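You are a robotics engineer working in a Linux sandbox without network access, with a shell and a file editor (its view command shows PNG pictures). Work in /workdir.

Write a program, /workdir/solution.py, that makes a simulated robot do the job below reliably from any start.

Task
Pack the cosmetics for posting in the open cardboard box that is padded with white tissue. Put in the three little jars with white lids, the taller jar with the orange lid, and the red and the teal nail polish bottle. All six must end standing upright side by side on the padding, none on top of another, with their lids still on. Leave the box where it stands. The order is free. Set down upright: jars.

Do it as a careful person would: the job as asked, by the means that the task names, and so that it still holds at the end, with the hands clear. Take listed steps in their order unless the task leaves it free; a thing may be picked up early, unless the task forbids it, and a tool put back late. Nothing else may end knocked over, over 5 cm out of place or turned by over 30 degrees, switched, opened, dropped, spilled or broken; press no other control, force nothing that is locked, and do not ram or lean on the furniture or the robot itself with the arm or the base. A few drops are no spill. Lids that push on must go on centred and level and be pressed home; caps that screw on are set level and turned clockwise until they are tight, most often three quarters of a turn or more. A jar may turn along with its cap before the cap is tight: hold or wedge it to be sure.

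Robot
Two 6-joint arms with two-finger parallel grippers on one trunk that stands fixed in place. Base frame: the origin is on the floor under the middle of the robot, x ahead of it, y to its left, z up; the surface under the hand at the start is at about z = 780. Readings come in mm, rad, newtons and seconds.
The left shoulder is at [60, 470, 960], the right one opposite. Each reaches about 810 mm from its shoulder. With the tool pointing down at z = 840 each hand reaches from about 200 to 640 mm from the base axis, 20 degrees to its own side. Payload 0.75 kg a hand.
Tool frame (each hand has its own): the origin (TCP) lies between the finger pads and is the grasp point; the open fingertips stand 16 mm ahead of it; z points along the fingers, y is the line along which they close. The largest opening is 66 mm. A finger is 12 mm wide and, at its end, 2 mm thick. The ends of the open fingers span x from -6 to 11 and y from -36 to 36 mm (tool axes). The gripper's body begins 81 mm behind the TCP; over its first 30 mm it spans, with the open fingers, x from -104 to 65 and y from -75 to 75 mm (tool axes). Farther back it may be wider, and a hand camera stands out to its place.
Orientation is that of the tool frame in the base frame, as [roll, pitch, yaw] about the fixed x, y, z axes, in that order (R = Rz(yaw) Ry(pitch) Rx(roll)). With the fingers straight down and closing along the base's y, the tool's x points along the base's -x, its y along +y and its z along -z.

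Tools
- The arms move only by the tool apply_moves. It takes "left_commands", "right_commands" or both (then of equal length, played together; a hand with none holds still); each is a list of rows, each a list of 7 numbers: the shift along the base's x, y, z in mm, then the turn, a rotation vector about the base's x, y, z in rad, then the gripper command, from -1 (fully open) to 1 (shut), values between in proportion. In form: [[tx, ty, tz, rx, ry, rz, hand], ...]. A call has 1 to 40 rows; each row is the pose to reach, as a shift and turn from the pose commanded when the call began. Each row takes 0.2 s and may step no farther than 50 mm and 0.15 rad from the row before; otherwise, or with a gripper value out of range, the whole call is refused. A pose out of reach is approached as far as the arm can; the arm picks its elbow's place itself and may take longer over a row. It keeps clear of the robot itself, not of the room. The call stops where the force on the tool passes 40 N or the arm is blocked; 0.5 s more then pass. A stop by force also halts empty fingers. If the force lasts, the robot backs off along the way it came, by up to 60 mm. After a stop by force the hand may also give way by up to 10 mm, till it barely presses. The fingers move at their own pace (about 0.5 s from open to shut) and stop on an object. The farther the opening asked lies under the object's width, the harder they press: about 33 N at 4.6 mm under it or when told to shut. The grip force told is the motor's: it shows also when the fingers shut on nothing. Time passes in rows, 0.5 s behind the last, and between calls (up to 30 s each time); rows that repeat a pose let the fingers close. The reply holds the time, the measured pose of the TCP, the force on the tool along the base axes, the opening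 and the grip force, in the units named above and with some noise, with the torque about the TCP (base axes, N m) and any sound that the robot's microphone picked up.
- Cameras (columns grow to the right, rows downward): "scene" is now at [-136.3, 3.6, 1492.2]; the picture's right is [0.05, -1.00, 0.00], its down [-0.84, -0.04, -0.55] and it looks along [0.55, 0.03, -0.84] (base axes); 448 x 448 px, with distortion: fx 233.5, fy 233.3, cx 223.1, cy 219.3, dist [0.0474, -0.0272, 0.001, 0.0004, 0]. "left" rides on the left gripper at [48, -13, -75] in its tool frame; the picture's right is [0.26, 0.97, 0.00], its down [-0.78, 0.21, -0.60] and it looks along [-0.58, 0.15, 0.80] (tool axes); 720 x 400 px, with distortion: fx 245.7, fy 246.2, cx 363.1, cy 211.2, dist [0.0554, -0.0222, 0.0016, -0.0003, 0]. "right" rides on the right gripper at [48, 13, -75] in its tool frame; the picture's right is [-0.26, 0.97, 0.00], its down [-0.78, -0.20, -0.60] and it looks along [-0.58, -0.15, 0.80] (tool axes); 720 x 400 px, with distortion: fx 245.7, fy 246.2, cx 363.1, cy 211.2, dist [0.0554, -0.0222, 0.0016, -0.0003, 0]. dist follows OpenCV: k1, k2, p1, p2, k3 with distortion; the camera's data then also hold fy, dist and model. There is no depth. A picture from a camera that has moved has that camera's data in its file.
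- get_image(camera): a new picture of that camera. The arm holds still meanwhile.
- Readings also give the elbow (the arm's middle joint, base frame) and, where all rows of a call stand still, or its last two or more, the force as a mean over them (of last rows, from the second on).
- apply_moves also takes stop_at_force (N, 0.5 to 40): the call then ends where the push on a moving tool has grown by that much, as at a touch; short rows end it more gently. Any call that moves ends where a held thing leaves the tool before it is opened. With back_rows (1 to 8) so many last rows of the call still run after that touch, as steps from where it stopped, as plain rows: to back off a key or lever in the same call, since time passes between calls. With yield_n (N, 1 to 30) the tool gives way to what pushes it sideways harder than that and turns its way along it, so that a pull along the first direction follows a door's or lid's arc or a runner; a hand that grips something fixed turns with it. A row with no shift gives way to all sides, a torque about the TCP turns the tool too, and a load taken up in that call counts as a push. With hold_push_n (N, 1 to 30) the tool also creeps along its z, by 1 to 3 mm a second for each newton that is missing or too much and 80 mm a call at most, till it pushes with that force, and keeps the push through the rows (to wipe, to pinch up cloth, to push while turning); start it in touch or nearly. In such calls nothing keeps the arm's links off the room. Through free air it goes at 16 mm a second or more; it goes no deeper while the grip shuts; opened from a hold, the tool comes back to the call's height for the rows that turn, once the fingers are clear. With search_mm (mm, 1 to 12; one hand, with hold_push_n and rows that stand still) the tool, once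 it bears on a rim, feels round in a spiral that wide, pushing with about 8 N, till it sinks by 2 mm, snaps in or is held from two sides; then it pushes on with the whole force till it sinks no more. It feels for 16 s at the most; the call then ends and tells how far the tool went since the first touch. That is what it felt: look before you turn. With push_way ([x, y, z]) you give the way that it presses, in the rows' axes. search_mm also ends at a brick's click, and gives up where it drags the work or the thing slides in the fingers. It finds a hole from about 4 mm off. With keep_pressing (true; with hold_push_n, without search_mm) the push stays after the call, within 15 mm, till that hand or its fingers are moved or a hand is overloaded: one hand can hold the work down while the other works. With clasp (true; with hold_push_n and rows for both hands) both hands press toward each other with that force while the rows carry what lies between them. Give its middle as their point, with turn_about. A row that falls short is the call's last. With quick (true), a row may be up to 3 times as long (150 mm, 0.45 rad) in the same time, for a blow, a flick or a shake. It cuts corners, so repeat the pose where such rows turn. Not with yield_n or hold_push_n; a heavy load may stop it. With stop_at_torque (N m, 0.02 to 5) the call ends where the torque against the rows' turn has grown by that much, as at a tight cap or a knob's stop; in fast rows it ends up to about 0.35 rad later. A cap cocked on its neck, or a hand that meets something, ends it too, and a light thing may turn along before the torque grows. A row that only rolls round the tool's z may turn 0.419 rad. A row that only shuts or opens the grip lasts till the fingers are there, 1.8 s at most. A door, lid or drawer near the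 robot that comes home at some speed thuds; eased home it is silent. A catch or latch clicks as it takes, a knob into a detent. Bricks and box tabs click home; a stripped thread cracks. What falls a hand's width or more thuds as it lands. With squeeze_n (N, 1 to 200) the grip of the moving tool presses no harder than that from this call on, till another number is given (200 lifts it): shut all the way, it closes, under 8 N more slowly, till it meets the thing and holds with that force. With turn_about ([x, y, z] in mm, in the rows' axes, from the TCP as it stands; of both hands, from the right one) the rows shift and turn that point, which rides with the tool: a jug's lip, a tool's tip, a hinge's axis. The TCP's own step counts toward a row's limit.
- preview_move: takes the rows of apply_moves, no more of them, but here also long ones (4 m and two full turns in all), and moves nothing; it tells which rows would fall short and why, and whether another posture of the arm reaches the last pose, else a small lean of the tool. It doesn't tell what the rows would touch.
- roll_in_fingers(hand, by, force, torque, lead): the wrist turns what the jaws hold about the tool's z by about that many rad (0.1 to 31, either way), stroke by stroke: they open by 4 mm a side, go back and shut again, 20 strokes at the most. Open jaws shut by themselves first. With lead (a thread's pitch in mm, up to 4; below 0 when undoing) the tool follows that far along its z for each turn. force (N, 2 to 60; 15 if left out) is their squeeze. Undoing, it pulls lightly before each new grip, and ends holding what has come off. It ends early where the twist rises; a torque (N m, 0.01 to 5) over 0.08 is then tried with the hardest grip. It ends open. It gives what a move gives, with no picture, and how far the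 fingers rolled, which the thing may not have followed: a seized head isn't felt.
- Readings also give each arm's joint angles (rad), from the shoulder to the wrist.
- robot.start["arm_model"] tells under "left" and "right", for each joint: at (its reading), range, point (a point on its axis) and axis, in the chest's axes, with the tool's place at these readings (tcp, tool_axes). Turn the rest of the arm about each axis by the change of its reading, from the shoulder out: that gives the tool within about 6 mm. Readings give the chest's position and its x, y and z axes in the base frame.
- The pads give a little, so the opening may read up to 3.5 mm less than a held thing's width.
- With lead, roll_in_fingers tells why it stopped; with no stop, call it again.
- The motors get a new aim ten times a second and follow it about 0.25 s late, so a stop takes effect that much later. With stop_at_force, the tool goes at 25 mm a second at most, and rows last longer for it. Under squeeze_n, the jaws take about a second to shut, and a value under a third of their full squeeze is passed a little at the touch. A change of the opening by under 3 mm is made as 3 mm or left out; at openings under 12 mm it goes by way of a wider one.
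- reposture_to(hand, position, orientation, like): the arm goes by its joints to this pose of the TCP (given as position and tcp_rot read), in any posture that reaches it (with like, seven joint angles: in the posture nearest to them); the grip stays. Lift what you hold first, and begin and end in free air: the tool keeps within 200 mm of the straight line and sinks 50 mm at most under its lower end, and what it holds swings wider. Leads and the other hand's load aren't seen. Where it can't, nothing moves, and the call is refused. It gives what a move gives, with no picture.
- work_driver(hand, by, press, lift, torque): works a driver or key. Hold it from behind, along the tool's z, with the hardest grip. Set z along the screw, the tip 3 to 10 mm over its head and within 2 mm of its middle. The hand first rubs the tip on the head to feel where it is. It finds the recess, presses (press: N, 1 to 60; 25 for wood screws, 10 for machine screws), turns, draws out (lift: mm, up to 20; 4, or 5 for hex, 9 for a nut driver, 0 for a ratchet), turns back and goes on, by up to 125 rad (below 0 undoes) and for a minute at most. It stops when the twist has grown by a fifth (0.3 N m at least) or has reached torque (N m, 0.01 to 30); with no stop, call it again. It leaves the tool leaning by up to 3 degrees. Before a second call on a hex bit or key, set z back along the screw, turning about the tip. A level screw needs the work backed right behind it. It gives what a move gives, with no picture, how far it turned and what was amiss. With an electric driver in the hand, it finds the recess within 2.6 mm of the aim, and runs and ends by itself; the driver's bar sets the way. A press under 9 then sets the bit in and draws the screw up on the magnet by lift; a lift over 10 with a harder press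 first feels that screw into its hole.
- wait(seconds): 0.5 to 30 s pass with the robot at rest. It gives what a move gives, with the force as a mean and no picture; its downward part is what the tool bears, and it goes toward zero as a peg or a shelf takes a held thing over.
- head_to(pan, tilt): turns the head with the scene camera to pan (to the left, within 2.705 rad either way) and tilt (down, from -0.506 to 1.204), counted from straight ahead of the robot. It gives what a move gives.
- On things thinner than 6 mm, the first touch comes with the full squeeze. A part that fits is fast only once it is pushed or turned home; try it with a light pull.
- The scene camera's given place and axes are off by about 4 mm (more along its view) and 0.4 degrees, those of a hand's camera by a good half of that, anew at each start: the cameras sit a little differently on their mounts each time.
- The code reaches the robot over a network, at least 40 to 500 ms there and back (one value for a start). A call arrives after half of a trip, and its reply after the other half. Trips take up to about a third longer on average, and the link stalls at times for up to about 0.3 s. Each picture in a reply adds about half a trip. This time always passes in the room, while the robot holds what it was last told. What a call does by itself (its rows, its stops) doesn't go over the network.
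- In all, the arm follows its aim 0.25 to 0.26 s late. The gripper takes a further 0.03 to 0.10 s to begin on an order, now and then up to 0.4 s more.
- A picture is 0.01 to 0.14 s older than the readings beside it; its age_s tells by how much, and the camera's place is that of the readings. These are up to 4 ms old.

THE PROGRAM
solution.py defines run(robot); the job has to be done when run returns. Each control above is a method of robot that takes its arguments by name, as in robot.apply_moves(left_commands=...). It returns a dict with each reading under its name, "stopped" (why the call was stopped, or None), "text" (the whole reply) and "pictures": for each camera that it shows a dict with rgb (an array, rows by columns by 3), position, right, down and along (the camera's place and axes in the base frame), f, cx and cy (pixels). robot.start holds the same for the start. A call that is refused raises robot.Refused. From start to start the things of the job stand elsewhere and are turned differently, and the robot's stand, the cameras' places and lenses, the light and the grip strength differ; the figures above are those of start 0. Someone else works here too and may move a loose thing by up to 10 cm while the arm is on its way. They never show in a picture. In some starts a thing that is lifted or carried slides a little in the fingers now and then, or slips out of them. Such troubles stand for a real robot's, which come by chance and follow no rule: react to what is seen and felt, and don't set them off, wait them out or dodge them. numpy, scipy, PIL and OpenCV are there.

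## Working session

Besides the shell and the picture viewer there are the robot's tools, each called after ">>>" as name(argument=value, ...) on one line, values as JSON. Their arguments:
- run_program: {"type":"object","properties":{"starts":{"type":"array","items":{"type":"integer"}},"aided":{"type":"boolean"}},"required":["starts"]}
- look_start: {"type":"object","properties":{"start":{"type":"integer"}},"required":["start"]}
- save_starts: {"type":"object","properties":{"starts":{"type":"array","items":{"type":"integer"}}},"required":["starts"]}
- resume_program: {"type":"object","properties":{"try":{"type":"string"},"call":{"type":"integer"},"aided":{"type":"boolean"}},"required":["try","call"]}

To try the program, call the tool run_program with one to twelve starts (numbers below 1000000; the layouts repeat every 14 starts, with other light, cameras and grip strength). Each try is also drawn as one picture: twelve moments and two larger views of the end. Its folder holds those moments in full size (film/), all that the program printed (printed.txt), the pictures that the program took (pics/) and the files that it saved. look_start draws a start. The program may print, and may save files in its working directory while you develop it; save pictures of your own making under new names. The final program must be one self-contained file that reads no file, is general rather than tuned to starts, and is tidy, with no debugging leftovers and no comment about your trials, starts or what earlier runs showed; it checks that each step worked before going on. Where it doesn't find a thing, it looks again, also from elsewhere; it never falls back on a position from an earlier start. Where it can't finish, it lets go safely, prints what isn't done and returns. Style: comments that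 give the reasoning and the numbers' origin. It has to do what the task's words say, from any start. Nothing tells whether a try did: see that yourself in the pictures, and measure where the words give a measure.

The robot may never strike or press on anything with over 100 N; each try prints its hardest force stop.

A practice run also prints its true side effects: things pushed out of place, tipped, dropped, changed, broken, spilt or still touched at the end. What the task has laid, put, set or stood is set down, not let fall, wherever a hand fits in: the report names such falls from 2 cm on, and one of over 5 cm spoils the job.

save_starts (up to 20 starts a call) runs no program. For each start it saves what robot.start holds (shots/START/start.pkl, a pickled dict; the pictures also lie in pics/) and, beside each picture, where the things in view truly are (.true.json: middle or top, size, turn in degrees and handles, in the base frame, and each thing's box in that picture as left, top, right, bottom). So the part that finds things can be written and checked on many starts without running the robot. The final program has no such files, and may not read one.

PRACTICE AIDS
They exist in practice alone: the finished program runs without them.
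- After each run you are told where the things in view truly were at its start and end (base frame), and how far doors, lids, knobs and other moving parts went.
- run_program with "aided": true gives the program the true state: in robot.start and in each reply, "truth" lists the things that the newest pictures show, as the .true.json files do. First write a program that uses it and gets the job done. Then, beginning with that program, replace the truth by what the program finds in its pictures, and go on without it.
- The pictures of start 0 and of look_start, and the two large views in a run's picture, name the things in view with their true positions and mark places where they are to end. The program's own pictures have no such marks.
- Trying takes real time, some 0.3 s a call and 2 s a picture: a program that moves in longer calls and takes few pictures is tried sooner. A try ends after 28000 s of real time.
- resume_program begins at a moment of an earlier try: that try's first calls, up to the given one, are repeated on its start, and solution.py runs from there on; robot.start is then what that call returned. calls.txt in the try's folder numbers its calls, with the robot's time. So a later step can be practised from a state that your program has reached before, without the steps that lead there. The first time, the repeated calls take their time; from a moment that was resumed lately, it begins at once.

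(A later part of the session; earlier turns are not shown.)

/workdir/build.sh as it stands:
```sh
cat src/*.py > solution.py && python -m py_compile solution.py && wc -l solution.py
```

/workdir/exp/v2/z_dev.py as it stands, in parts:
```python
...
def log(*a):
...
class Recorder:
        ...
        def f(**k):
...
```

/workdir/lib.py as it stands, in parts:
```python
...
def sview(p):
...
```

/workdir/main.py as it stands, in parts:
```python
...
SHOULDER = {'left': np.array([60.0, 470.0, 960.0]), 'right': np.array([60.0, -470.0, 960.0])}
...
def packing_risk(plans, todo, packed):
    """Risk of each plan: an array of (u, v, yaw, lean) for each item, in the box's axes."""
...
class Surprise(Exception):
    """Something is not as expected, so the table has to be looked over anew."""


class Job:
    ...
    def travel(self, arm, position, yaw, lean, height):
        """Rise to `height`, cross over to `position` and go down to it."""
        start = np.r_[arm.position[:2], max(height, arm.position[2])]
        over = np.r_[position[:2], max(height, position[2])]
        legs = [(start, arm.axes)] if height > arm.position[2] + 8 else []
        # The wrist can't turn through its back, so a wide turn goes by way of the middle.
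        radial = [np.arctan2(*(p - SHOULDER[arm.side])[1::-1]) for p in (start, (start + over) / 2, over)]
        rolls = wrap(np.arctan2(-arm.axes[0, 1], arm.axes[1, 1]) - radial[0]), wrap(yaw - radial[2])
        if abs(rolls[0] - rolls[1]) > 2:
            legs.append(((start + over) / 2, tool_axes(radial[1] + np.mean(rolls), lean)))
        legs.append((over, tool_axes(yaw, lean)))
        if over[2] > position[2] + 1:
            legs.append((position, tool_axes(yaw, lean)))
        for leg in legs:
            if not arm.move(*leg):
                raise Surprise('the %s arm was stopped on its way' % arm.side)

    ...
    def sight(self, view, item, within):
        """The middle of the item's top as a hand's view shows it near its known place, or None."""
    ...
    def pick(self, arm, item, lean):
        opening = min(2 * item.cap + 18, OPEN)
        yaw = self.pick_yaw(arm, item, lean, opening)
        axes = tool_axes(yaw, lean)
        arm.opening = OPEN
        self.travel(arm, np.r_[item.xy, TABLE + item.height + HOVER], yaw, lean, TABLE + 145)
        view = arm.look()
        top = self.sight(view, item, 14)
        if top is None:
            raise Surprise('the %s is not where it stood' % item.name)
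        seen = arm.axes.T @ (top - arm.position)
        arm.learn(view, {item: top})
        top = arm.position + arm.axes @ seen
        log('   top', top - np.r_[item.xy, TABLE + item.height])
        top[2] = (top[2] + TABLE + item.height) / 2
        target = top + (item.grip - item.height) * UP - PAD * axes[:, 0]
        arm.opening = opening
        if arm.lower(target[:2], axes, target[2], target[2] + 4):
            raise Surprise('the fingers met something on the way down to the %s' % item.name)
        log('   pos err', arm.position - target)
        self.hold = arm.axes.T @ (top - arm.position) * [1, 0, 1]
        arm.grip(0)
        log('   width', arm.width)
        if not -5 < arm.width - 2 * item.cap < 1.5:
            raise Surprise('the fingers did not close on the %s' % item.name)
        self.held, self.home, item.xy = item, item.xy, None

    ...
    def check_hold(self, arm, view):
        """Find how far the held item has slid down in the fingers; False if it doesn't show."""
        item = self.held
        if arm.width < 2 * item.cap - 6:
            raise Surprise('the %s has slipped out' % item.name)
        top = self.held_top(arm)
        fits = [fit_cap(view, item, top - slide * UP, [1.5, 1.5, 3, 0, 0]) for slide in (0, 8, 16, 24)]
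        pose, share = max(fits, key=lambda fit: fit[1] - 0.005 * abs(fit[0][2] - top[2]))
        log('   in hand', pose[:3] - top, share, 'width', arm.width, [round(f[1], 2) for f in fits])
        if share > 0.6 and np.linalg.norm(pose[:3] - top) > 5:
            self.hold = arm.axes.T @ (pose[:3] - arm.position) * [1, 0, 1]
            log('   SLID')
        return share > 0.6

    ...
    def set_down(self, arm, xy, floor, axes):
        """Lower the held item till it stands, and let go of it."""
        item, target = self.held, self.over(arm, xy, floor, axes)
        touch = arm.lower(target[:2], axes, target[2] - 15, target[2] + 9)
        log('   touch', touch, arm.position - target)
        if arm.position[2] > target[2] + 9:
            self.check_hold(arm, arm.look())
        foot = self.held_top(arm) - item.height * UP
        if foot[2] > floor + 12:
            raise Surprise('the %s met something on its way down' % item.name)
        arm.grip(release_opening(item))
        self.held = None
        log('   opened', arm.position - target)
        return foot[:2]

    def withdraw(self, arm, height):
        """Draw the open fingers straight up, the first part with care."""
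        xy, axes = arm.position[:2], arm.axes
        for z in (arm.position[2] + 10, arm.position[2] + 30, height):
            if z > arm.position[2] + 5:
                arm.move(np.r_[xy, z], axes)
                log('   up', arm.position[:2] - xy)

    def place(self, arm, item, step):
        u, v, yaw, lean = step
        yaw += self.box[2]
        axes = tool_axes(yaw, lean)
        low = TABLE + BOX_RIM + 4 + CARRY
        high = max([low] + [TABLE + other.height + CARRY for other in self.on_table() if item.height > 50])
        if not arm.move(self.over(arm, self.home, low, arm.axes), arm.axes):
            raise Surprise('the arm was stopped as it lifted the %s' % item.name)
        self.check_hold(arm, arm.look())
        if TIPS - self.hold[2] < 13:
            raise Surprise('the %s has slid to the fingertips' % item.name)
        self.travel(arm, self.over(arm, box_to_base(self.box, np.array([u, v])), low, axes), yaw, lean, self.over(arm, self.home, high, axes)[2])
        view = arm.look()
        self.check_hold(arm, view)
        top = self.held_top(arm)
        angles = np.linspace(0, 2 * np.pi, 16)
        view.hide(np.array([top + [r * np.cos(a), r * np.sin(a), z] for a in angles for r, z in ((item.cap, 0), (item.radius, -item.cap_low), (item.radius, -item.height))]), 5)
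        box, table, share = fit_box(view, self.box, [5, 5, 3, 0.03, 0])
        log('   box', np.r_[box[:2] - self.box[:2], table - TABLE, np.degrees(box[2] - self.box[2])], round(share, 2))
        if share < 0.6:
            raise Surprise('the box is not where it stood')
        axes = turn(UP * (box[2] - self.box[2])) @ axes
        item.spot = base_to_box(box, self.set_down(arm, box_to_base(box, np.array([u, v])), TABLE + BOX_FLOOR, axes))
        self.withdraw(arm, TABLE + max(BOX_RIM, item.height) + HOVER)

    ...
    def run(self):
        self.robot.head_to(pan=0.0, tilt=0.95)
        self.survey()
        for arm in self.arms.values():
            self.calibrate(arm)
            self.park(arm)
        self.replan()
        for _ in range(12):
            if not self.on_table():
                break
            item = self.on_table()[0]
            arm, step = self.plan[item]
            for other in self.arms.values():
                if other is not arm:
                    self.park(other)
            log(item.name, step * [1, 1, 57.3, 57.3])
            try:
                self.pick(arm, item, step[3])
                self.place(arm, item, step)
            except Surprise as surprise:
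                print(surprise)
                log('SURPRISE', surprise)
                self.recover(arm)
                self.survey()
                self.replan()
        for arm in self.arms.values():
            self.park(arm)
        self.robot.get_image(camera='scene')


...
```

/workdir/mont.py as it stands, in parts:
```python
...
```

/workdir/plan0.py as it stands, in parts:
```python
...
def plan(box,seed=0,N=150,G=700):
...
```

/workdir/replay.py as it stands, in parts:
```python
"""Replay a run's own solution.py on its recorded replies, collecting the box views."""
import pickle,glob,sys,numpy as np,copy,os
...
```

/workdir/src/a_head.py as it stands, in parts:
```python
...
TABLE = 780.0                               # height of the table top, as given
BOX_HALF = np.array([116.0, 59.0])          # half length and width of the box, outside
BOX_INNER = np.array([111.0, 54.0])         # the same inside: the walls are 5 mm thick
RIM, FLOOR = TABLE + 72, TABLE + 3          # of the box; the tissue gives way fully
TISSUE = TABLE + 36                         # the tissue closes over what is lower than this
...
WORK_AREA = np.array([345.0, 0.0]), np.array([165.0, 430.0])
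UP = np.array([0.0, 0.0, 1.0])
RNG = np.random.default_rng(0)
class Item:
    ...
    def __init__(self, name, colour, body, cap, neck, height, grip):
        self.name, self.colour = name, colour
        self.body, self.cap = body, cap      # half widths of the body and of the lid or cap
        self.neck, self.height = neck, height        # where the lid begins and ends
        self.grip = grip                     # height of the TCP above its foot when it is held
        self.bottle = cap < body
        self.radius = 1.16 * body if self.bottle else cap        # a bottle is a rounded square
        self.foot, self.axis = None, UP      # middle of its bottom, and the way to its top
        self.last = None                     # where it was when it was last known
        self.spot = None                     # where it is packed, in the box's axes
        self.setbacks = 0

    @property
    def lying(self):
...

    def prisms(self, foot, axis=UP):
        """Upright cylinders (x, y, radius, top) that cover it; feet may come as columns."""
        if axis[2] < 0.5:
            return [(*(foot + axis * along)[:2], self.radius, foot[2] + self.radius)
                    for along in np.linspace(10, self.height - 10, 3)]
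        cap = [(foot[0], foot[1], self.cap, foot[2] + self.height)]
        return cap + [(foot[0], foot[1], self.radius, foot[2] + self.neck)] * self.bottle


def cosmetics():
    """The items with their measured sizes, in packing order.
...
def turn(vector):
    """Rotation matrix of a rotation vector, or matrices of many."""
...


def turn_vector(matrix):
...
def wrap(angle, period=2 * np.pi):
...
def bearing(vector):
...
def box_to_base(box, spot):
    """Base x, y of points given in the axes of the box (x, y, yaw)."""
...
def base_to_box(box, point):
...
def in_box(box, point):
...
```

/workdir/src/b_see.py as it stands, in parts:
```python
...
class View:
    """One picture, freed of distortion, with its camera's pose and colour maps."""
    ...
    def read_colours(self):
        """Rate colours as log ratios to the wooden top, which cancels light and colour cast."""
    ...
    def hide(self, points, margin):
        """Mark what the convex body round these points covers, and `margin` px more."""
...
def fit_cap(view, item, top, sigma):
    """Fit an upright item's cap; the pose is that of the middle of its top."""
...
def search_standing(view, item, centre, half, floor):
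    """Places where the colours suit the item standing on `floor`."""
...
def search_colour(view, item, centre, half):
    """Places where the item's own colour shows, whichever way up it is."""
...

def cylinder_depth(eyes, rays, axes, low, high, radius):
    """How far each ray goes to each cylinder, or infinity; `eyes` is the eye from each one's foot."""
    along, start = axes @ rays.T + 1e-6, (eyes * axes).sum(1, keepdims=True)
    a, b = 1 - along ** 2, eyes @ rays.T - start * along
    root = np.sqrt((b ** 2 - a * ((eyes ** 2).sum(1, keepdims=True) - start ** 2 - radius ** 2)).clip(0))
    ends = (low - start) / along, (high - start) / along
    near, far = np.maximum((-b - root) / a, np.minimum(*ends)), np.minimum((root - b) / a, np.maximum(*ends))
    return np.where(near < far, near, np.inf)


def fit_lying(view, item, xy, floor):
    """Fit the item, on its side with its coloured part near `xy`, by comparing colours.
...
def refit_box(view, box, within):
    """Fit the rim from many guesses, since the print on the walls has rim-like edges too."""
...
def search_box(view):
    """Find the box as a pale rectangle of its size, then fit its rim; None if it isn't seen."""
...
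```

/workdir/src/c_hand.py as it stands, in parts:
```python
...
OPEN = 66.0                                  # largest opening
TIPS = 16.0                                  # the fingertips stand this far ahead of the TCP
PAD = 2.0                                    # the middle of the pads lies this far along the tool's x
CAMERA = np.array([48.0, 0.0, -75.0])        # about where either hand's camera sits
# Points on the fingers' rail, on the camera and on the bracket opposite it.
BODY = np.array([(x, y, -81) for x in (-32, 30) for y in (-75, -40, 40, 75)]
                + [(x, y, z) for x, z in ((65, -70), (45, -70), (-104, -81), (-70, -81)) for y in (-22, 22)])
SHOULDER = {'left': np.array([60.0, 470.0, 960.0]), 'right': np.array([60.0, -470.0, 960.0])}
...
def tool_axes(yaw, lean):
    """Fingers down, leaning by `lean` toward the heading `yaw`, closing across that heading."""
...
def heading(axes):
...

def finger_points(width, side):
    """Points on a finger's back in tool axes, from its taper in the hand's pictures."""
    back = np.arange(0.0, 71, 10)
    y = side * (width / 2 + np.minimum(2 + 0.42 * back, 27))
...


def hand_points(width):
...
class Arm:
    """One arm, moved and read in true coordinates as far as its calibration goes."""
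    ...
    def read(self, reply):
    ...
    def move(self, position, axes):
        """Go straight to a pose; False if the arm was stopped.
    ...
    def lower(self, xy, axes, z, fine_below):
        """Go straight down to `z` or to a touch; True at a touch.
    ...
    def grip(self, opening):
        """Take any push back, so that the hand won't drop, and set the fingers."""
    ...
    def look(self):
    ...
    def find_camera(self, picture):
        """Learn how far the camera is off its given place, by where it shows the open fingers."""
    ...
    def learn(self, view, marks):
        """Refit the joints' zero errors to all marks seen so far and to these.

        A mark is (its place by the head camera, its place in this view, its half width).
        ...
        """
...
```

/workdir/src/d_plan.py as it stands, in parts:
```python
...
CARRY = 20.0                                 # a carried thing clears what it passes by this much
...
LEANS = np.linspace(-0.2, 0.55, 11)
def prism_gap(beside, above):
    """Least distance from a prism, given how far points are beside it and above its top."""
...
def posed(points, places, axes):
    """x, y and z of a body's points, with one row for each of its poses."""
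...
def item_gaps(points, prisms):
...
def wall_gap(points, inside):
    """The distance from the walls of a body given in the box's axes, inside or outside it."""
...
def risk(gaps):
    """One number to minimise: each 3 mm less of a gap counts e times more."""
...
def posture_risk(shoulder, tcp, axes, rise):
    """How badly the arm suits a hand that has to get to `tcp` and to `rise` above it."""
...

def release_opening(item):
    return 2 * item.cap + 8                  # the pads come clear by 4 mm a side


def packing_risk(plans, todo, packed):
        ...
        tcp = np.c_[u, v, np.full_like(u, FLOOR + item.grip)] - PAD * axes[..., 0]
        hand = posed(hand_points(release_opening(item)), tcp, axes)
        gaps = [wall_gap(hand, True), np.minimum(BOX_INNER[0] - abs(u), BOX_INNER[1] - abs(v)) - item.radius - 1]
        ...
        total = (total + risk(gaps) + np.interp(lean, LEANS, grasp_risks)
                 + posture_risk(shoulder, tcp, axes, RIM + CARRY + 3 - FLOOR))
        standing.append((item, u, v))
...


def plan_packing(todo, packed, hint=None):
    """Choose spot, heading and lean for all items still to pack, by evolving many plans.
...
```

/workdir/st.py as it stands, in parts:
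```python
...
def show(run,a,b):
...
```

View /workdir/pics/m.png

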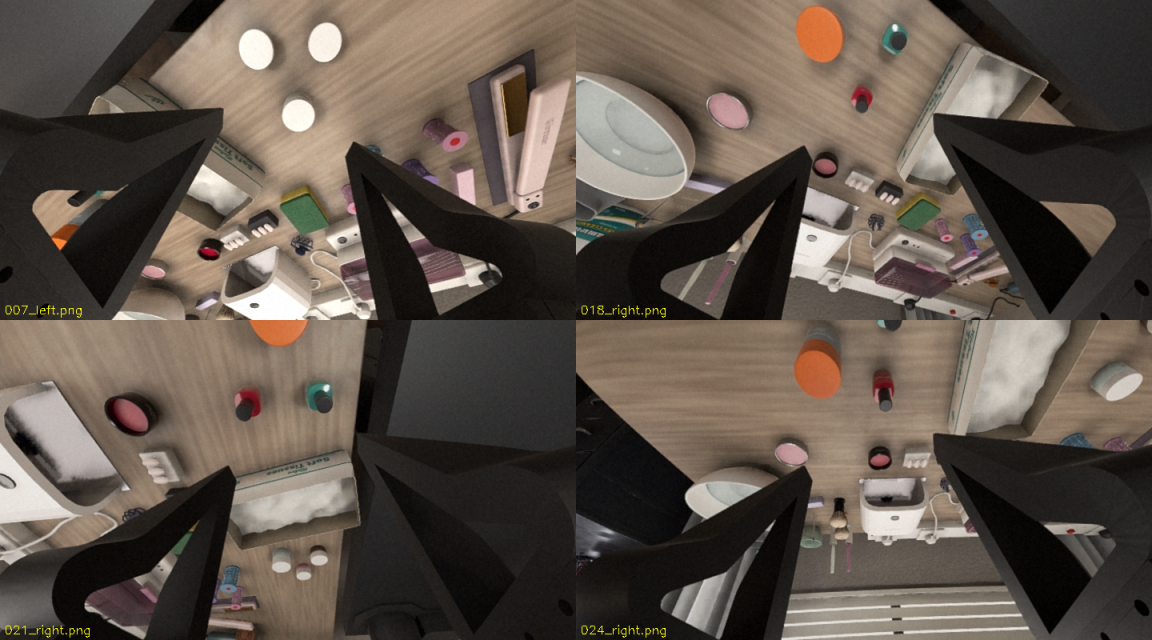

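```bash
cd /workdir && cat > src/e_job.py <<'E'


# ------------------------------------------------------------------ the job

# Here a hand hides nothing from the head camera and is out of the other arm's way.
PARK = {'left': np.array([300.0, 380.0, 1060.0]), 'right': np.array([300.0, -380.0, 1060.0])}
SIGHT = np.array([-0.2, 0.0, 1.0])           # the hand camera's clearest line, in tool axes
HOVER = 42.0                                 # from a cap to the TCP for the aiming look
CRUISE = TABLE + 145                         # here the fingertips pass over the tallest item
SETBACKS = 8                                 # an item is given up after so many


class Surprise(Exception):
    """Something is not as expected, so the table has to be looked over anew."""


class Job:
    def __init__(self, robot):
        self.robot = robot
        self.arms = [Arm(robot, side) for side in ('left', 'right')]
        self.arm = None                      # the one at work
        self.items = cosmetics()
        self.overview = self.table = None    # the head's last view, and what is known from it
        self.plan = {}                       # item: (u, v, yaw, lean) in the box's axes
        self.held = None
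        self.load = None                     # the held item's hull in tool axes
        self.home = None                     # where it was taken: its foot and the tool's axes
        self.gripped = 0.0                   # the opening when it was taken

    def packed(self):
        return [item for item in self.items if item.spot is not None]

    def queue(self):
        """The items still to pack. A tall one that lies waits till there is room to stand it up."""
        todo = [item for item in self.items if item.spot is None and item.setbacks < SETBACKS]
        return sorted(todo, key=lambda item: item.lying and item.colour != 'white')

    def arm_for(self, xy):
        return self.arms[int(xy[1] < 0)]

    # Moving about

    def travel(self, position, axes, arm=None):
        """Rise as far as need be, cross over to `position` and come down to it."""
        arm = arm or self.arm
        ends = [(arm.position, arm.axes), (position, axes)]
        # A hand that leans far is set upright for the way, which keeps the wrist off its limits.
        inner = [(p, a if abs(leaning(a)) < 0.6 else tool_axes(heading(a), 0.0)) for p, a in ends]
        # The wrist can't turn through its back, so a wide turn goes by way of the middle.
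        rolls = [wrap(heading(a) - bearing(p - arm.shoulder)) for p, a in inner]
        if abs(rolls[0] - rolls[1]) > 2:
            middle, lean = (arm.position + position) / 2, np.mean([leaning(a) for _, a in inner])
            inner.insert(1, (middle, tool_axes(bearing(middle - arm.shoulder) + np.mean(rolls), lean)))
        way = [ends[0], *inner, ends[1]]
        height = CRUISE
        if self.held:
            height = self.table.clear_height(np.vstack([hand_points(arm.width), self.load]), way)
        way = [ends[0], *[(np.r_[p[:2], max(p[2], height)], a) for p, a in way], ends[1]]
        for before, after in zip(way, way[1:]):
            if np.linalg.norm(after[0] - before[0]) > 6 or abs(after[1] - before[1]).max() > 0.02:
                if not arm.move(*after):
                    raise Surprise('the %s arm was stopped on its way' % arm.side)

    def park(self, arm):
        if np.linalg.norm(arm.position - PARK[arm.side]) > 40:
            self.travel(PARK[arm.side], tool_axes(0.0, 0.0), arm)

    def take_arm(self, xy):
        """Get the arm on this side of the table ready for work, and the other out of its way."""
        arm = self.arm_for(xy)
        self.park(self.arms[1 - self.arms.index(arm)])
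        self.arm = arm
        if not arm.sightings:
            self.calibrate()
        if arm.box is None:
            self.place_box()
        return arm

    # Looking

    def look_at(self, point, distance, roll=0.0, lean=0.0):
        """The hand's view of a point, from as near the given posture as the arm reaches."""
        arm = self.arm
        more_roll, more_lean = np.mgrid[-0.8:0.8:9j, 0:0.5:6j].reshape(2, -1)
        axes = tool_axes(bearing(point - arm.shoulder) + roll + more_roll, np.minimum(lean + more_lean, 0.55))
        tcp = point - axes @ (CAMERA + distance * SIGHT)
        tcp[:, 2] = np.maximum(tcp[:, 2], CRUISE)
        best = np.argmin(posture_risk(arm.shoulder, tcp, axes, 0) + more_roll ** 2 + more_lean ** 2)
        arm.opening = OPEN
        self.travel(tcp[best], axes[best])
        picture = arm.picture()
        if len(arm.camera_shifts) < 3 and arm.width > OPEN - 2:
            arm.find_camera(picture)
        return arm.view(picture)

    def survey(self):
        """Find the box and the standing items with the head camera."""
        for arm in self.arms:
            self.park(arm)
        # At a tilt of 0.95 the table fills the middle of the picture.
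        for pan, tilt in ((0.0, 0.95), (0.25, 0.8), (-0.25, 1.1)):
            self.robot.head_to(pan=pan, tilt=tilt)
            self.overview = View(self.robot.get_image(camera='scene')['pictures']['scene'])
            self.overview.read_colours()
            box = search_box(self.overview)
            if box is not None:
                break
        else:
            raise Surprise('the box is not to be seen')
        for colour in ('white', 'red', 'teal', 'orange'):
            group = [item for item in self.items if item.colour == colour and item.spot is None and not item.lying]
            if group:
                place_standing(self.overview, group, box)
        if self.table is None:
            self.table = Table(box, self.items)
        # The box looks alike from both ends, but the spots in it must keep their meaning.
        box[2] = self.table.box[2] + wrap(box[2] - self.table.box[2], np.pi)
        if abs((box - self.table.box) * [1, 1, BOX_HALF[0]]).max() > 8:
            self.table.box = box
            for arm in self.arms:
                arm.box = None
        log('survey', self.table.box, [(i.name, i.foot) for i in self.items])

    def calibrate(self):
        """Look at the items on the arm's side from three postures, and learn its errors from them."""
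        arm = self.arm
        group = [item for item in self.items
                 if item.foot is not None and not item.lying and self.arm_for(item.foot) is arm]
        for distance, roll, lean in ((265, 0.0, 0.0), (205, 0.9, 0.0), (225, -0.6, 0.3)) if group else ():
            view = self.look_at(np.mean([item.top for item in group], axis=0), distance, roll, lean)
            seen = [(item, sight(view, item, item.foot, 20 if arm.sightings else 40)) for item in group]
            arm.learn(view, [(item.top, top, item.cap) for item, top in seen if top is not None])
        log('calib', arm.side, np.degrees(arm.zero_errors), arm.offset, arm.camera_shift)

    def place_box(self):
        """Find the box as the arm's own camera has it, from two sides; its ends are marks too."""
        arm, box = self.arm, self.table.box
        ends = np.array([[BOX_INNER[0], 0], [-BOX_INNER[0], 0]])
        found = []
        for roll, lean in ((0.5, 0.0), (-0.5, 0.0), (0.0, 0.3), (1.0, 0.2)):
            view = self.look_at(np.r_[box[:2], RIM], 260, roll, lean)
            seen, rim, share = refit_box(view, found[-1] if found else box, 18)
            log('   box view', np.r_[seen[:2] - box[:2], rim - RIM, np.degrees(seen[2] - box[2])], round(share, 2))
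            if share > 0.6:
                first, second = arm.learn(view, [(np.r_[box_to_base(box, end), RIM], np.r_[box_to_base(seen, end), rim],
                                                  BOX_INNER[1]) for end in ends])
                found.append(np.r_[(first + second)[:2] / 2, box[2] + wrap(bearing(first - second) - box[2])])
            if len(found) > 1 and abs((found[-1] - found[-2]) * [1, 1, BOX_HALF[0]]).max() < 6:
                arm.box = (found[-1] + found[-2]) / 2
                log('calib box', arm.side, np.degrees(arm.zero_errors), arm.offset, arm.box[:2] - box[:2])
                return
        raise Surprise('the box is not where it stood')

    def inspect(self, roll):
        """Look into the box; returns the packed items that should show there but don't."""
        arm = self.arm
        view = self.look_at(np.r_[arm.box[:2], RIM], 200, roll)
        box, rim, share = refit_box(view, arm.box, 9)
        log('   inspect', np.r_[box[:2] - arm.box[:2], rim - RIM, np.degrees(box[2] - arm.box[2])], round(share, 2))
        if share < 0.6:
            box, rim = arm.box, RIM
        unseen = []
        for item in self.packed():
            if FLOOR + item.height > TISSUE:
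                top = sight(view, item, np.r_[box_to_base(box, item.spot), FLOOR + rim - RIM], 10, 2)
                log('   packed', item.name, item.spot, None if top is None else base_to_box(box, top))
                if top is None:
                    unseen.append(item)
        return unseen

    def examine(self, view, item, xy, within):
        """The item's foot and axis if a hand's view shows it near `xy`, else None."""
        def vacant(place):
            return all(np.linalg.norm(place[:2] - other.last) > 25 for other in self.items
                       if other is not item and (other.foot is not None or other.spot is not None))

        for floor, inside in ((TABLE, False), (FLOOR, True)):
            for place, _ in search_standing(view, item, xy, within, floor)[:4]:
                if vacant(place) and in_box(self.arm.box, place) == inside:
                    top = sight(view, item, np.r_[place, floor], 6, 3)
                    if top is not None:
                        return np.r_[top[:2], floor], UP
        fits = [fit_lying(view, item, place, TABLE) for place, _ in search_colour(view, item, xy, within)[:4]
                if vacant(place) and not in_box(self.arm.box, place)]
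        log('   lying fits', fits)
        # Lying items rate about 0.6, standing ones and the things round about under 0.3.
        best = max(fits, key=lambda fit: fit[2], default=None)
        return best[:2] if best and best[2] > 0.35 else None

    def find(self, item):
        """Look for an item where it last was, where the head camera shows its colour, then all over."""
        places = [] if item.last is None else [item.last]
        places += [xy for xy, _ in search_colour(self.overview, item, *WORK_AREA)[:3]]
        places += [self.table.box[:2], *[WORK_AREA[0] + [-20, y] for y in (130, 330, -330, -130)]]
        for xy in places:
            self.take_arm(xy)
            before = None
            # Two views from different sides have to agree, which a look-alike seldom does.
            for roll, distance, within in ((0.0, 300, 130), (0.6, 230, 50), (-0.6, 230, 50)):
                aim = np.minimum(xy, [self.table.clutter, np.inf])
                view = self.look_at(np.r_[aim, TABLE + 20], distance, roll + RNG.uniform(-0.2, 0.2))
                found = self.examine(view, item, xy, within)
                log('find', item.name, xy, found)
                if found is None and before is None:
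                    break
                if found is not None:
                    if before and np.linalg.norm(found[0] - before[0]) < 10 and found[1] @ before[1] > 0.96:
                        axis = found[1] + before[1]
                        item.settle((found[0] + before[0]) / 2, axis / np.linalg.norm(axis))
                        if in_box(self.arm.box, item.foot):
                            item.foot, item.spot = None, base_to_box(self.arm.box, item.foot)
                        return True
                    before, xy = found, (found[0] + found[1] * item.height / 2)[:2]
        return False

    # Handling

    def grasp(self, item, tcp, axes, opening, width):
        """Come down on an item and take it; `width` is what the fingers should find."""
        arm = self.arm
        arm.opening = opening
        if arm.lower(tcp[:2], axes, tcp[2], tcp[2] + 4) and arm.position[2] > tcp[2] + 5:
            raise Surprise('the fingers met something on the way down to the %s' % item.name)
        log('   pos err', arm.position - tcp)
        load = (item.hull() - arm.position) @ arm.axes
        arm.grip(0)
        log('   width', arm.width)
        # The pads give, so the opening reads up to 3.5 mm less.
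        if not -5 < arm.width - width < 2.5:
            raise Surprise('the fingers did not close on the %s' % item.name)
        # Closing, the fingers have brought it to their middle.
        self.load = load - [0, load[:2, 1].mean(), 0]
        self.held, self.home, self.gripped = item, (item.foot, arm.axes), arm.width
        item.foot = None

    def pick(self, item, lean):
        """Take a standing item by its lid or cap, aiming with a look from just above."""
        arm = self.arm
        axes = tool_axes(self.table.grasps(item, arm.shoulder, np.array([lean]))[0][0], lean)
        arm.opening = OPEN
        self.travel(item.top - HOVER * axes[:, 2], axes)
        view = arm.look()
        top = sight(view, item, item.foot, 14)
        if top is None:
            item.foot = None
            raise Surprise('the %s is not where it stood' % item.name)
        top, = arm.learn(view, [(item.top, top, item.cap)])
        log('   top', top - item.top)
        # The cap's size in the picture tells its height about as well as the arm's readings do.
        item.settle(np.r_[top[:2], (top[2] - item.height + TABLE) / 2], UP)
        self.grasp(item, item.foot + item.grip * UP - PAD * axes[:, 0], axes, item.opening, 2 * item.cap)

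    def carried(self):
        """The held item's hull in the base frame."""
        return self.arm.position + self.load @ self.arm.axes.T

    def over(self, foot, axes):
        """The TCP's place that brings the held item's foot to this point."""
        return foot - axes @ self.load[0]

    def holding(self):
        return self.held is not None and self.arm.width > self.gripped - 5

    def check_hold(self):
        """See whether the upright item has slid down in the fingers; returns the view."""
        arm, item, top = self.arm, self.held, self.carried()[1]
        if not self.holding():
            raise Surprise('the %s has slipped out' % item.name)
        view = arm.look()
        fits = [fit_cap(view, item, top - slide * UP, [1.5, 1.5, 3, 0, 0]) for slide in (0, 8, 16, 24)]
        pose, share = max(fits, key=lambda fit: fit[1] - 0.005 * abs(fit[0][2] - top[2]))
        log('   in hand', pose[:3] - top, share, 'width', arm.width, [round(f[1], 2) for f in fits])
        if share > 0.6 and np.linalg.norm(pose[:3] - top) > 5:
            self.load = self.load + (pose[:3] - top) @ arm.axes * [1, 0, 1]
            log('   SLID')
        return view

    def set_down(self, foot, axes, doubt):
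        """Lower the held item till it rests and let go, unless that is over `doubt` too high."""
        arm, item, target = self.arm, self.held, self.over(foot, axes)
        touch = arm.lower(target[:2], axes, target[2] - 15, target[2] + 9)
        log('   touch', touch, arm.position - target)
        if not self.holding():
            raise Surprise('the %s has slipped out' % item.name)
        if self.carried()[0, 2] > foot[2] + doubt:
            self.check_hold()
            if self.carried()[0, 2] > foot[2] + doubt:
                raise Surprise('the %s met something on its way down' % item.name)
        item.last = self.carried()[:2, :2].mean(0)
        arm.grip(self.gripped + RELEASE + 1.5)
        self.held = None
        log('   opened', arm.position - target)

    def withdraw(self):
        """Draw the open fingers straight up, the first part with care."""
        arm = self.arm
        xy, axes = arm.position[:2], arm.axes
        for z in (arm.position[2] + 10, arm.position[2] + 30, CRUISE):
            if CRUISE >= z > arm.position[2] + 5:
                arm.move(np.r_[xy, z], axes)
                log('   up', arm.position[:2] - xy)

    def replan(self):
        todo = [item for item in self.queue() if item.foot is not None]
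        entries = []
        for item in todo:
            shoulder = self.arm_for(item.foot).shoulder
            entries.append((item, np.r_[base_to_box(self.table.box, shoulder), shoulder[2]],
                            0 * LEANS if item.lying else self.table.grasps(item, shoulder, LEANS)[1]))
        hint = [self.plan[item] for item in todo] if set(todo) <= set(self.plan) else None
        self.plan = dict(zip(todo, plan_packing(entries, self.packed(), hint)))

    def pack(self, item):
        """Move a standing item to its spot in the box."""
        arm = self.take_arm(item.foot)
        self.replan()
        spot, (yaw, lean) = self.plan[item][:2], self.plan[item][2:]
        log(item.name, self.plan[item] * [1, 1, 57.3, 57.3])
        self.pick(item, lean)
        above = FLOOR + rise_over(self.packed())
        if not arm.move(self.over(np.r_[self.home[0][:2], above], arm.axes), arm.axes):
            raise Surprise('the %s came loose or was caught as it was lifted' % item.name)
        self.check_hold()
        if TIPS - self.load[1, 2] < 13:
            raise Surprise('the %s has slid to the fingertips' % item.name)
        axes = tool_axes(yaw + arm.box[2], lean)
        self.travel(self.over(np.r_[box_to_base(arm.box, spot), above], axes), axes)
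        # The descent is aimed by the rim as it shows from here.
        view = self.check_hold()
        view.hide(self.carried(), 5)
        box, rim, share = refit_box(view, arm.box, 9)
        log('   box', np.r_[box[:2] - arm.box[:2], rim - RIM, np.degrees(box[2] - arm.box[2])], round(share, 2))
        if share < 0.6:
            arm.box = None
            raise Surprise('the box is not where it stood')
        self.set_down(np.r_[box_to_base(box, spot), FLOOR], tool_axes(yaw + box[2], lean), 10)
        item.spot = base_to_box(box, item.last)
        self.withdraw()
        # Two of the jars vanish in the tissue; for them the touch at full depth has to do.
        if FLOOR + item.height > TISSUE and item in self.inspect(0.0) and item in self.inspect(0.7):
            spot, item.spot = item.spot, None
            if not self.find(item):
                item.spot, item.in_doubt = spot, True

    def stand_up(self, item):
        """Stand a lying item up on the table or, where the hand has no room for that, shift it."""
        arm = self.take_arm(item.foot)
        take, put, upright, width = self.table.plan_turning(item, arm.shoulder)
        log('turning', item.name, upright, width, take[0], np.degrees([heading(take[1]), leaning(take[1])]), put[0], np.degrees([heading(put[1]), leaning(put[1])]))
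        arm.opening = min(width + 24, OPEN)
        # Below this height the way down is felt for; the open fingers still clear the item here.
        self.travel(take[0] + (2 * item.radius + 15) * UP, take[1])
        self.grasp(item, *take, arm.opening, width)
        self.travel(self.over(put[0] + 25 * UP, put[1]), put[1])
        self.set_down(*put, np.inf)
        self.withdraw()

    def advance(self, item):
        """Take the next step with this item."""
        if item.foot is not None and not item.lying:
            self.pack(item)
            return
        # One that lies may have been waiting for long, so it is looked at afresh.
        waiting, item.foot = item.lying, None
        if not self.find(item):
            item.setbacks += SETBACKS // 2
            raise Surprise('the %s is not to be found' % item.name)
        if item.lying and (waiting or item is self.queue()[0]):
            item.setbacks += 1
            self.stand_up(item)

    def recover(self):
        """Put back what the hand holds, let go, and raise the hand."""
        arm = self.arm
        if self.holding():
            foot, axes = self.home
            if np.linalg.norm(self.carried()[0, :2] - foot[:2]) > 15:
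                self.travel(self.over(foot + 45 * UP, axes), axes)
            self.set_down(foot, axes, np.inf)
        elif arm.opening == 0:
            if self.held:
                self.held.last, self.held = self.carried()[0, :2], None
            arm.grip(max(arm.width, self.gripped) + RELEASE)
        self.withdraw()

    def run(self):
        upset, mishaps = True, 0
        while self.queue() and mishaps < 3 * SETBACKS:
            item = None
            try:
                if upset:
                    if self.arm:
                        self.recover()
                    self.survey()
                    upset = False
                # A missing item comes first, since it may be in the way of the others.
                item = min(self.queue(), key=lambda item: item.foot is not None)
                self.advance(item)
            except (Surprise, self.robot.Refused) as mishap:
                print('Looking again:', mishap)
                log('SURPRISE', mishap)
                upset, mishaps = True, mishaps + 1
                if item:
                    item.setbacks += 1
        self.finish(upset)

    def finish(self, upset):
        """Leave with empty hands, and tell what isn't done."""
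        try:
            if upset and self.arm:
                self.recover()
            for arm in self.arms:
                self.park(arm)
        except (Surprise, self.robot.Refused) as mishap:
            print('The hands could not be cleared:', mishap)
        for item in self.items:
            if item.spot is None:
                print('Not done: the %s is not in the box.' % item.name)
            elif item.in_doubt:
                print('Not sure: the %s was set into the box but is not seen standing there.' % item.name)


def run(robot):
    Job(robot).run()
E
python - <<'E'
import re
def sub(f,a,b,n=1):
    s=open(f).read(); assert s.count(a)>=1,(f,a); open(f,'w').write(s.replace(a,b) if n==0 else s.replace(a,b,n))
# ---- items
sub('src/a_head.py','''        self.radius = 1.16 * body if self.bottle else cap        # a bottle is a rounded square
''','''        self.radius = 1.16 * body if self.bottle else cap        # a bottle is a rounded square
        self.opening = 2 * cap + 17          # leaves the fingers room for the aim's error
''')
sub('src/a_head.py','''        self.setbacks = 0

''','''        self.in_doubt = False                # packed, but not seen standing afterwards
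        self.setbacks = 0

    def settle(self, foot, axis):
        self.foot, self.axis, self.last = foot, axis, (foot + axis * self.height / 2)[:2]

    @property
    def top(self):
        return self.foot + self.height * self.axis

''')
sub('src/a_head.py','''    def prisms(self, foot''','''    def hull(self):
        """Its foot, its top, and rings of points round foot, neck and top."""
        angles = np.linspace(0, 2 * np.pi, 12, endpoint=False)
        rings = [np.c_[radius * np.cos(angles), radius * np.sin(angles), 0 * angles + z]
                 for radius, z in ((self.radius, 0), (self.radius, self.neck), (self.cap, self.height))]
        points = np.vstack([0 * UP, self.height * UP, *rings])
        return self.foot + points @ turn(np.cross(UP, self.axis) * np.pi / 2).T

    def prisms(self, foot''')
# ---- seeing
sub('src/b_see.py','''def cylinder_depth(''','''def sight(view, item, foot, within, depth=8):
    """The middle of the top of an item that stands near `foot`, or None if it doesn't show.

    `depth` is how far the camera's height may be off.
    """
    places = [foot[:2]] + [xy for xy, _ in search_standing(view, item, foot[:2], within, foot[2])[:2]]
    for xy in places:
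        pose, share = fit_cap(view, item, np.r_[xy, foot[2] + item.height], [3, 3, depth, 0, 0])
        log('   sight', item.name, pose[:3] - foot - item.height * UP, round(share, 2))
        if share > 0.7:
            return pose[:3]
    return None


def place_standing(view, group, box):
    """Place the items of one colour that the head's view shows standing beside the box.

    One that was known before counts only where it last was: from so far off a moved
    or fallen thing is easily mistaken, and the hands will look for it.
    """
    first, lids = group[0], []
    for xy, score in search_standing(view, first, *WORK_AREA, TABLE):
        if score > 0.35 and not in_box(box, xy) and len(lids) < len(group):
            size = 0.1 * (first.colour == 'white')
            pose, share = fit_cap(view, first, np.r_[xy, TABLE + first.height], [4, 4, 0, 0, size])
            if share > 0.7:
                lids.append(pose)
    # White lids differ only in size and height, and so in how large they look.
    costs, feet = np.zeros((len(group), len(lids))), {}
    for i, item in enumerate(group):
        item.foot = None
        nearer = (view.eye[2] - TABLE - item.height) / (view.eye[2] - TABLE - first.height)
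        for j, pose in enumerate(lids):
            feet[i, j] = np.r_[view.eye[:2] + (pose[:2] - view.eye[:2]) * nearer, TABLE]
            moved = item.last is not None and np.linalg.norm(feet[i, j][:2] - item.last) > 12
            costs[i, j] = (1 + pose[4] - item.cap / first.cap / nearer) ** 2 + moved
    for i, j in zip(*linear_sum_assignment(costs)):
        if costs[i, j] < 1:
            group[i].settle(feet[i, j], UP)


def cylinder_depth(''')
# ---- hand
sub('src/c_hand.py','''def finger_points(''','''def leaning(axes):
    return np.arctan2(-axes[..., 2, 0], -axes[..., 2, 2])


def finger_points(''')
sub('src/c_hand.py','''# Points on the fingers' rail, on the camera and on the bracket opposite it.
BODY = np.array([(x, y, -81) for x in (-32, 30) for y in (-75, -40, 40, 75)]
                + [(x, y, z) for x, z in ((65, -70), (45, -70), (-104, -81), (-70, -81)) for y in (-22, 22)])''','''RELEASE = 8.0                                # opening by this much frees the pads, 4 mm a side
# Points on the fingers' rail, on the camera, on the bracket opposite it and on the wrist.
BODY = np.array([(x, y, -81) for x in (-32, 30) for y in (-75, -40, 40, 75)]
                + [(x, y, z) for x, z in ((65, -70), (45, -70), (-104, -81), (-70, -81)) for y in (-22, 22)]
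                + [(x, y, -170) for x in (-50, 50) for y in (-25, 25)])''')
sub('src/c_hand.py','''        """Refit the joints' zero errors to all marks seen so far and to these.
''','''        """Refit the joints' zero errors to all marks so far; returns where this view now has these.
''')
s=open('src/c_hand.py').read()
s=s.rstrip('\n')+'''
        return [self.position + self.axes @ seen for _, _, seen in self.sightings[-1][2]]
'''
open('src/c_hand.py','w').write(s)
# ---- planning
sub('src/d_plan.py','''def release_opening(item):
    return 2 * item.cap + 8                  # the pads come clear by 4 mm a side
''','''def rise_over(packed):
    """How far above the box's floor an item is carried in."""
    return max([RIM - FLOOR] + [item.height for item in packed]) + CARRY + 3
''')
sub('src/d_plan.py','hand_points(release_opening(item))','hand_points(2 * item.cap + RELEASE)')
sub('src/d_plan.py','posture_risk(shoulder, tcp, axes, RIM + CARRY + 3 - FLOOR))','posture_risk(shoulder, tcp, axes, rise_over(other for other, *_ in standing)))')
s=open('src/d_plan.py').read().rstrip('\n')+'''


class Table:
    """What stands on the table, and how a hand gets at things there."""

    CLUTTER = TABLE + 55                     # the manicure things at the back are about so high

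    def __init__(self, box, items):
        self.box, self.items = box, items
        # Between the places where the items first stand the table is free; 110 mm
        # behind the farthest, other things begin.
        places = np.array([box[:2]] + [item.last for item in items if item.last is not None])
        self.strip = places.min(0) - 20, places.max(0) + 20
        self.clutter = places[:, 0].max() + 110

    def prisms(self, but=None):
        found = []
        for item in self.items:
            if item.spot is not None:
                found += item.prisms(np.r_[box_to_base(self.box, item.spot), FLOOR])
            elif item.foot is not None and item is not but:
                found += item.prisms(item.foot, item.axis)
        return found

    def clear_height(self, points, way):
        """The TCP's height at which a body clears all that is within 30 mm of its way."""
        parts, height = np.linspace(0, 1, 12)[:, None], TABLE
        for (start, first), (end, last) in zip(way, way[1:]):
            x, y, z = posed(points, (start + parts * (end - start)) * [1, 1, 0],
                            turn(parts * turn_vector(last @ first.T)) @ first)
            near_box = (abs(base_to_box(self.box, np.stack([x, y], -1))) < BOX_HALF + 30).all(-1)
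            tops = [np.where(near_box, RIM + 3, TABLE), np.where(x > self.clutter - 30, self.CLUTTER, TABLE)]
            tops += [np.where(np.hypot(x - u, y - v) < radius + 30, top, TABLE) for u, v, radius, top in self.prisms()]
            height = max(height, (np.max(tops, axis=0) + CARRY - z).max())
        return height

    def crowding(self, item, points):
        """The risk that bodies at the item's place touch the box or something else."""
        x, y, z = points
        u, v = np.moveaxis(base_to_box(self.box, np.stack([x, y], -1)), -1, 0)
        gaps = np.array([wall_gap((u, v, z), False), *item_gaps(points, self.prisms(item))])
        # The things at the back have gaps between them, so their zone is only shunned.
        return risk(gaps - 4) + (10 - prism_gap(self.clutter - x, z - self.CLUTTER)).clip(0) / 30

    def hand_risk(self, item, shoulder, tcp, axes, opening):
        hand = posed(hand_points(opening), tcp, axes)
        return (self.crowding(item, hand) + risk([hand[2, :, :len(BODY)].min(1) - TABLE - 6])
                + posture_risk(shoulder, tcp, axes, 115))

    def grasps(self, item, shoulder, leans):
        """For each lean: the best heading to take a standing item with, and its risk."""
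        yaws = np.radians(np.arange(-180, 180, 5))
        axes = tool_axes(yaws, leans[:, None]).reshape(-1, 3, 3)
        risks = self.hand_risk(item, shoulder, item.foot + item.grip * UP - PAD * axes[..., 0], axes, item.opening)
        risks = risks.reshape(len(leans), -1)
        return yaws[risks.argmin(1)], risks.min(1)

    def plan_turning(self, item, shoulder, count=12000):
        """Choose among many random ways to take a lying item and to put it down again.

        Fingers that slant toward its foot by 45 degrees slant the other way once it
        stands. If it is only shifted, there must be room for that at its new place.
        Returns the tool's pose for taking, the foot and the tool's axes for putting,
        whether it then stands, and its width where it is taken.
        """
        upright, by_cap, flip = RNG.random(count) < 0.6, RNG.random(count) < 0.5, RNG.choice([-1, 1], count)
        along = np.where(by_cap, (item.neck + item.height) / 2, 0.6 * item.neck)[:, None]
        width = 2 * np.where(by_cap, item.cap, item.body)
        tilt = RNG.uniform(-0.35, 0.35, count) * (RNG.random(count) < 0.3)       # away from a wall
        opening = min(2 * item.body + 20, OPEN)

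        def side_grasp(foot, axis, slant, tilt):
            axes = turn(axis * tilt[:, None]) @ tool_axes(bearing(axis * flip[:, None]), -flip * slant)
            tcp = foot + axis * along - PAD * axes[..., 0]
            lowest = posed(hand_points(opening)[len(BODY):], 0 * tcp, axes)[2].min(1)
            tcp[:, 2] = np.maximum(tcp[:, 2], TABLE + 3 - lowest)
            return tcp, axes, self.hand_risk(item, shoulder, tcp, axes, opening)

        slant = np.where(upright, RNG.uniform(0.5, 1.05, count), RNG.uniform(-0.5, 0.5, count))
        tcp, axes, risks = side_grasp(item.foot, item.axis, slant, tilt)
        turns = (turn(UP * RNG.uniform(-np.pi, np.pi, (count, 1)))
                 @ turn(np.cross(item.axis, UP) * np.pi / 2 * upright[:, None]))
        low, high = np.clip(item.last - 130, *self.strip), np.clip(item.last + 130, *self.strip)
        feet = np.c_[RNG.uniform(low, high, (count, 2)), np.where(upright, TABLE, item.foot[2])]
        feet[:, :2] -= (turns @ item.axis)[:, :2] * item.height / 2
        put = turns @ axes
        risks += self.hand_risk(item, shoulder, feet + np.einsum('nij,nj->ni', turns, tcp - item.foot), put, opening)
        # At its new place it needs room all round for the next grasp.
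        risks += self.crowding(item, posed((item.hull() - item.top) * 1.6 + item.height * item.axis * 1.3, feet, turns))
        lying_axes = np.where(upright[:, None], item.axis, turns @ item.axis)
        risks += np.where(upright, 0, 1 + side_grasp(feet, lying_axes, 0.6, 0 * tilt)[2])
        best = np.argmin(risks + 5 * tilt ** 2 + 0.001 * np.linalg.norm(feet[:, :2] - item.last, axis=1))
        log('   turning risk', risks[best], tilt[best])
        return (tcp[best], axes[best]), (feet[best], put[best]), upright[best], width[best]
'''
open('src/d_plan.py','w').write(s)
E
sh build.sh
```

```text
1346 solution.py
```

```bash
cd /workdir && cat > ed.py <<'E'
def sub(f,a,b,n=1):
    f=f if '/' in f else 'src/'+{'a':'a_head','b':'b_see','c':'c_hand','d':'d_plan','e':'e_job','z':'z_dev'}[f]+'.py'
    s=open(f).read(); assert s.count(a)>=1,(f,a); assert n==0 or s.count(a)==1,('many',a); open(f,'w').write(s.replace(a,b))
E
python - <<'E'
from ed import sub
sub('e','''        waiting, item.foot = item.lying, None
''','''        item.foot = None
''')
sub('e','if item.lying and (waiting or item is self.queue()[0]):','if item.lying and item is self.queue()[0]:')
sub('d','''        risks += self.crowding(item, posed((item.hull() - item.top) * 1.6 + item.height * item.axis * 1.3, feet, turns))
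''','''        middle = (item.foot + item.top) / 2
        risks += self.crowding(item, posed((item.hull() - middle) * 1.6 + middle - item.foot, feet, turns))
''')
E
sh build.sh && cat > t12.py <<'E'
from lib import *
import json
main.log=lambda *a:None
for n in range(14):
    st=pickle.load(open(f'shots/{n}/start.pkl','rb'))
    T={t['name']:t for t in json.load(open(glob.glob(f'shots/{n}/pics/*scene*.true.json')[0])) if 'centre' in t}
    v=sview(st['pictures']['scene']);box=search_box(v)
    b=T['tissue box'];tb=np.r_[b['centre'][:2],np.radians(b['yaw'])]
    items=cosmetics()
    x0=T['red nail polish bottle']['centre'][0];yl=T['eye cream jar']['centre'][1];yr=T['red nail polish bottle']['centre'][1]
    for it,p in zip(items,[(x0-50,yl+70),(x0-90,yl),(x0,yl),(x0,yr),(x0-90,yr),(x0-50,yr-80)]): it.settle(np.r_[p,TABLE],UP)
    tab=Table(tb,items);t0=time.time()
    ent=[]
    for it in items:
        sh=SHOULDER['left' if it.foot[1]>0 else 'right']
        ent.append((it,np.r_[base_to_box(tb,sh),sh[2]],tab.grasps(it,sh,LEANS)[1]))
    pl=plan_packing(ent,[]);r=packing_risk(pl[None].astype(np.float32),ent,[])[0]
    print(n,'box',None if box is None else np.r_[box[:2]-tb[:2],np.degrees(wrap(box[2]-tb[2],np.pi))],'risk %.2f'%r,'grasp',np.round([e[2].min() for e in ent],2).tolist(),'lean',np.degrees(pl[:,3]).round(),'%.1fs'%(time.time()-t0))
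    if n%3==0:
        for it in items[:3]: it.foot=None;it.spot=np.zeros(2)
        it=items[3];f0=it.foot.copy();out=[]
        for k in range(8):
            a=RNG.uniform(-np.pi,np.pi);ax=np.r_[np.cos(a),np.sin(a),0];d=RNG.normal(size=2)*30
            it.settle(np.r_[f0[:2]+d,TABLE+it.body]-ax*20,ax)
            if in_box(tb,it.hull()).any(): continue
            L=[];main.log=lambda *a:L.append(a);t0=time.time()
            take,put,up,w=tab.plan_turning(it,SHOULDER['right'])
            out.append('%s%d r%.1f %d>%d'%('U' if up else 'S',w,L[-1][1],np.degrees(leaning(take[1])),np.degrees(leaning(put[1]))))
        main.log=lambda *a:None
        print('    ',out,'%.1fs'%(time.time()-t0))
E
python t12.py
```

```text
1347 solution.pyTraceback (most recent call last):
  File "/workdir/t12.py", line 8, in <module>
    b=T['tissue box'];tb=np.r_[b['centre'][:2],np.radians(b['yaw'])]
      ~^^^^^^^^^^^^^^
KeyError: 'tissue box'
```

```bash
cd /workdir && ls shots/0/pics shots/0 && python - <<'E'
import json,glob
for n in range(14):
    f=glob.glob(f'shots/{n}/pics/*scene*.true.json')[0]
    T=json.load(open(f))
    print(n,type(T).__name__, list(T.keys()) if isinstance(T,dict) else [t['name'] for t in T][:20])
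    if n==0: print(str(T)[:600])
    if n>1: break
E
head -30 t9.py
```

```text
shots/0:
pics
start.pkl

shots/0/pics:
000_left.json
000_left.png
000_left.true.json
000_right.json
000_right.png
000_right.true.json
000_scene.json
000_scene.png
000_scene.true.json
0 dict ['time_s', 'things']
{'time_s': 0.0, 'things': [{'name': 'eye cream jar', 'centre': [400.0, 240.0, 798.0], 'size': [42.0, 42.0, 36.0], 'yaw': -90.0, 'tilt': 0, 'foot_top_z': [780.0, 816.0], 'box': [161, 200, 173, 209]}, {'name': 'tissue box', 'top': [396.0, 67.0, 783.0], 'size': [222.0, 108.0], 'yaw': -106.0}, {'name': 'brow wax jar', 'centre': [310.0, 240.0, 793.0], 'size': [39.0, 39.0, 26.0], 'yaw': -90.0, 'tilt': 0, 'foot_top_z': [780.0, 806.0], 'box': [158, 222, 169, 228]}, {'name': 'lip balm jar', 'centre': [350.0, 310.0, 791.0], 'size': [37.0, 37.0, 22.0], 'yaw': -90.0, 'tilt': 0, 'foot_top_z': [780.0, 802.0
1 dict ['time_s', 'things']
2 dict ['time_s', 'things']
from lib import *
from multiprocessing import Pool
L=[(396,67,-106),(315,-2,-169),(372,128,-175),(307,22,80),(275,82,-91),(298,19,-117),(371,-83,-19),(367,30,-86),(338,-26,95),(348,-31,106),(380,15,-96),(301,-5,-113),(308,10,89),(346,48,-125)]
def f(a):
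    n,g=a;box=np.array(L[n],float);box[2]=np.radians(box[2]);it=cosmetics();it[5].grip=g
    sh=[SHOULDER['left']]*3+[SHOULDER['right']]*3
    p,r=plan_packing(box,it,sh,[],[LEANS]*6);return round(r,2),np.degrees(p[:,3]).round().astype(int).tolist()
if __name__=='__main__':
    G=(86,78,72)
    with Pool(8) as P: R=P.map(f,[(n,g) for n in range(14) for g in G])
    for n in range(14): print(n,R[n*3:n*3+3])
```

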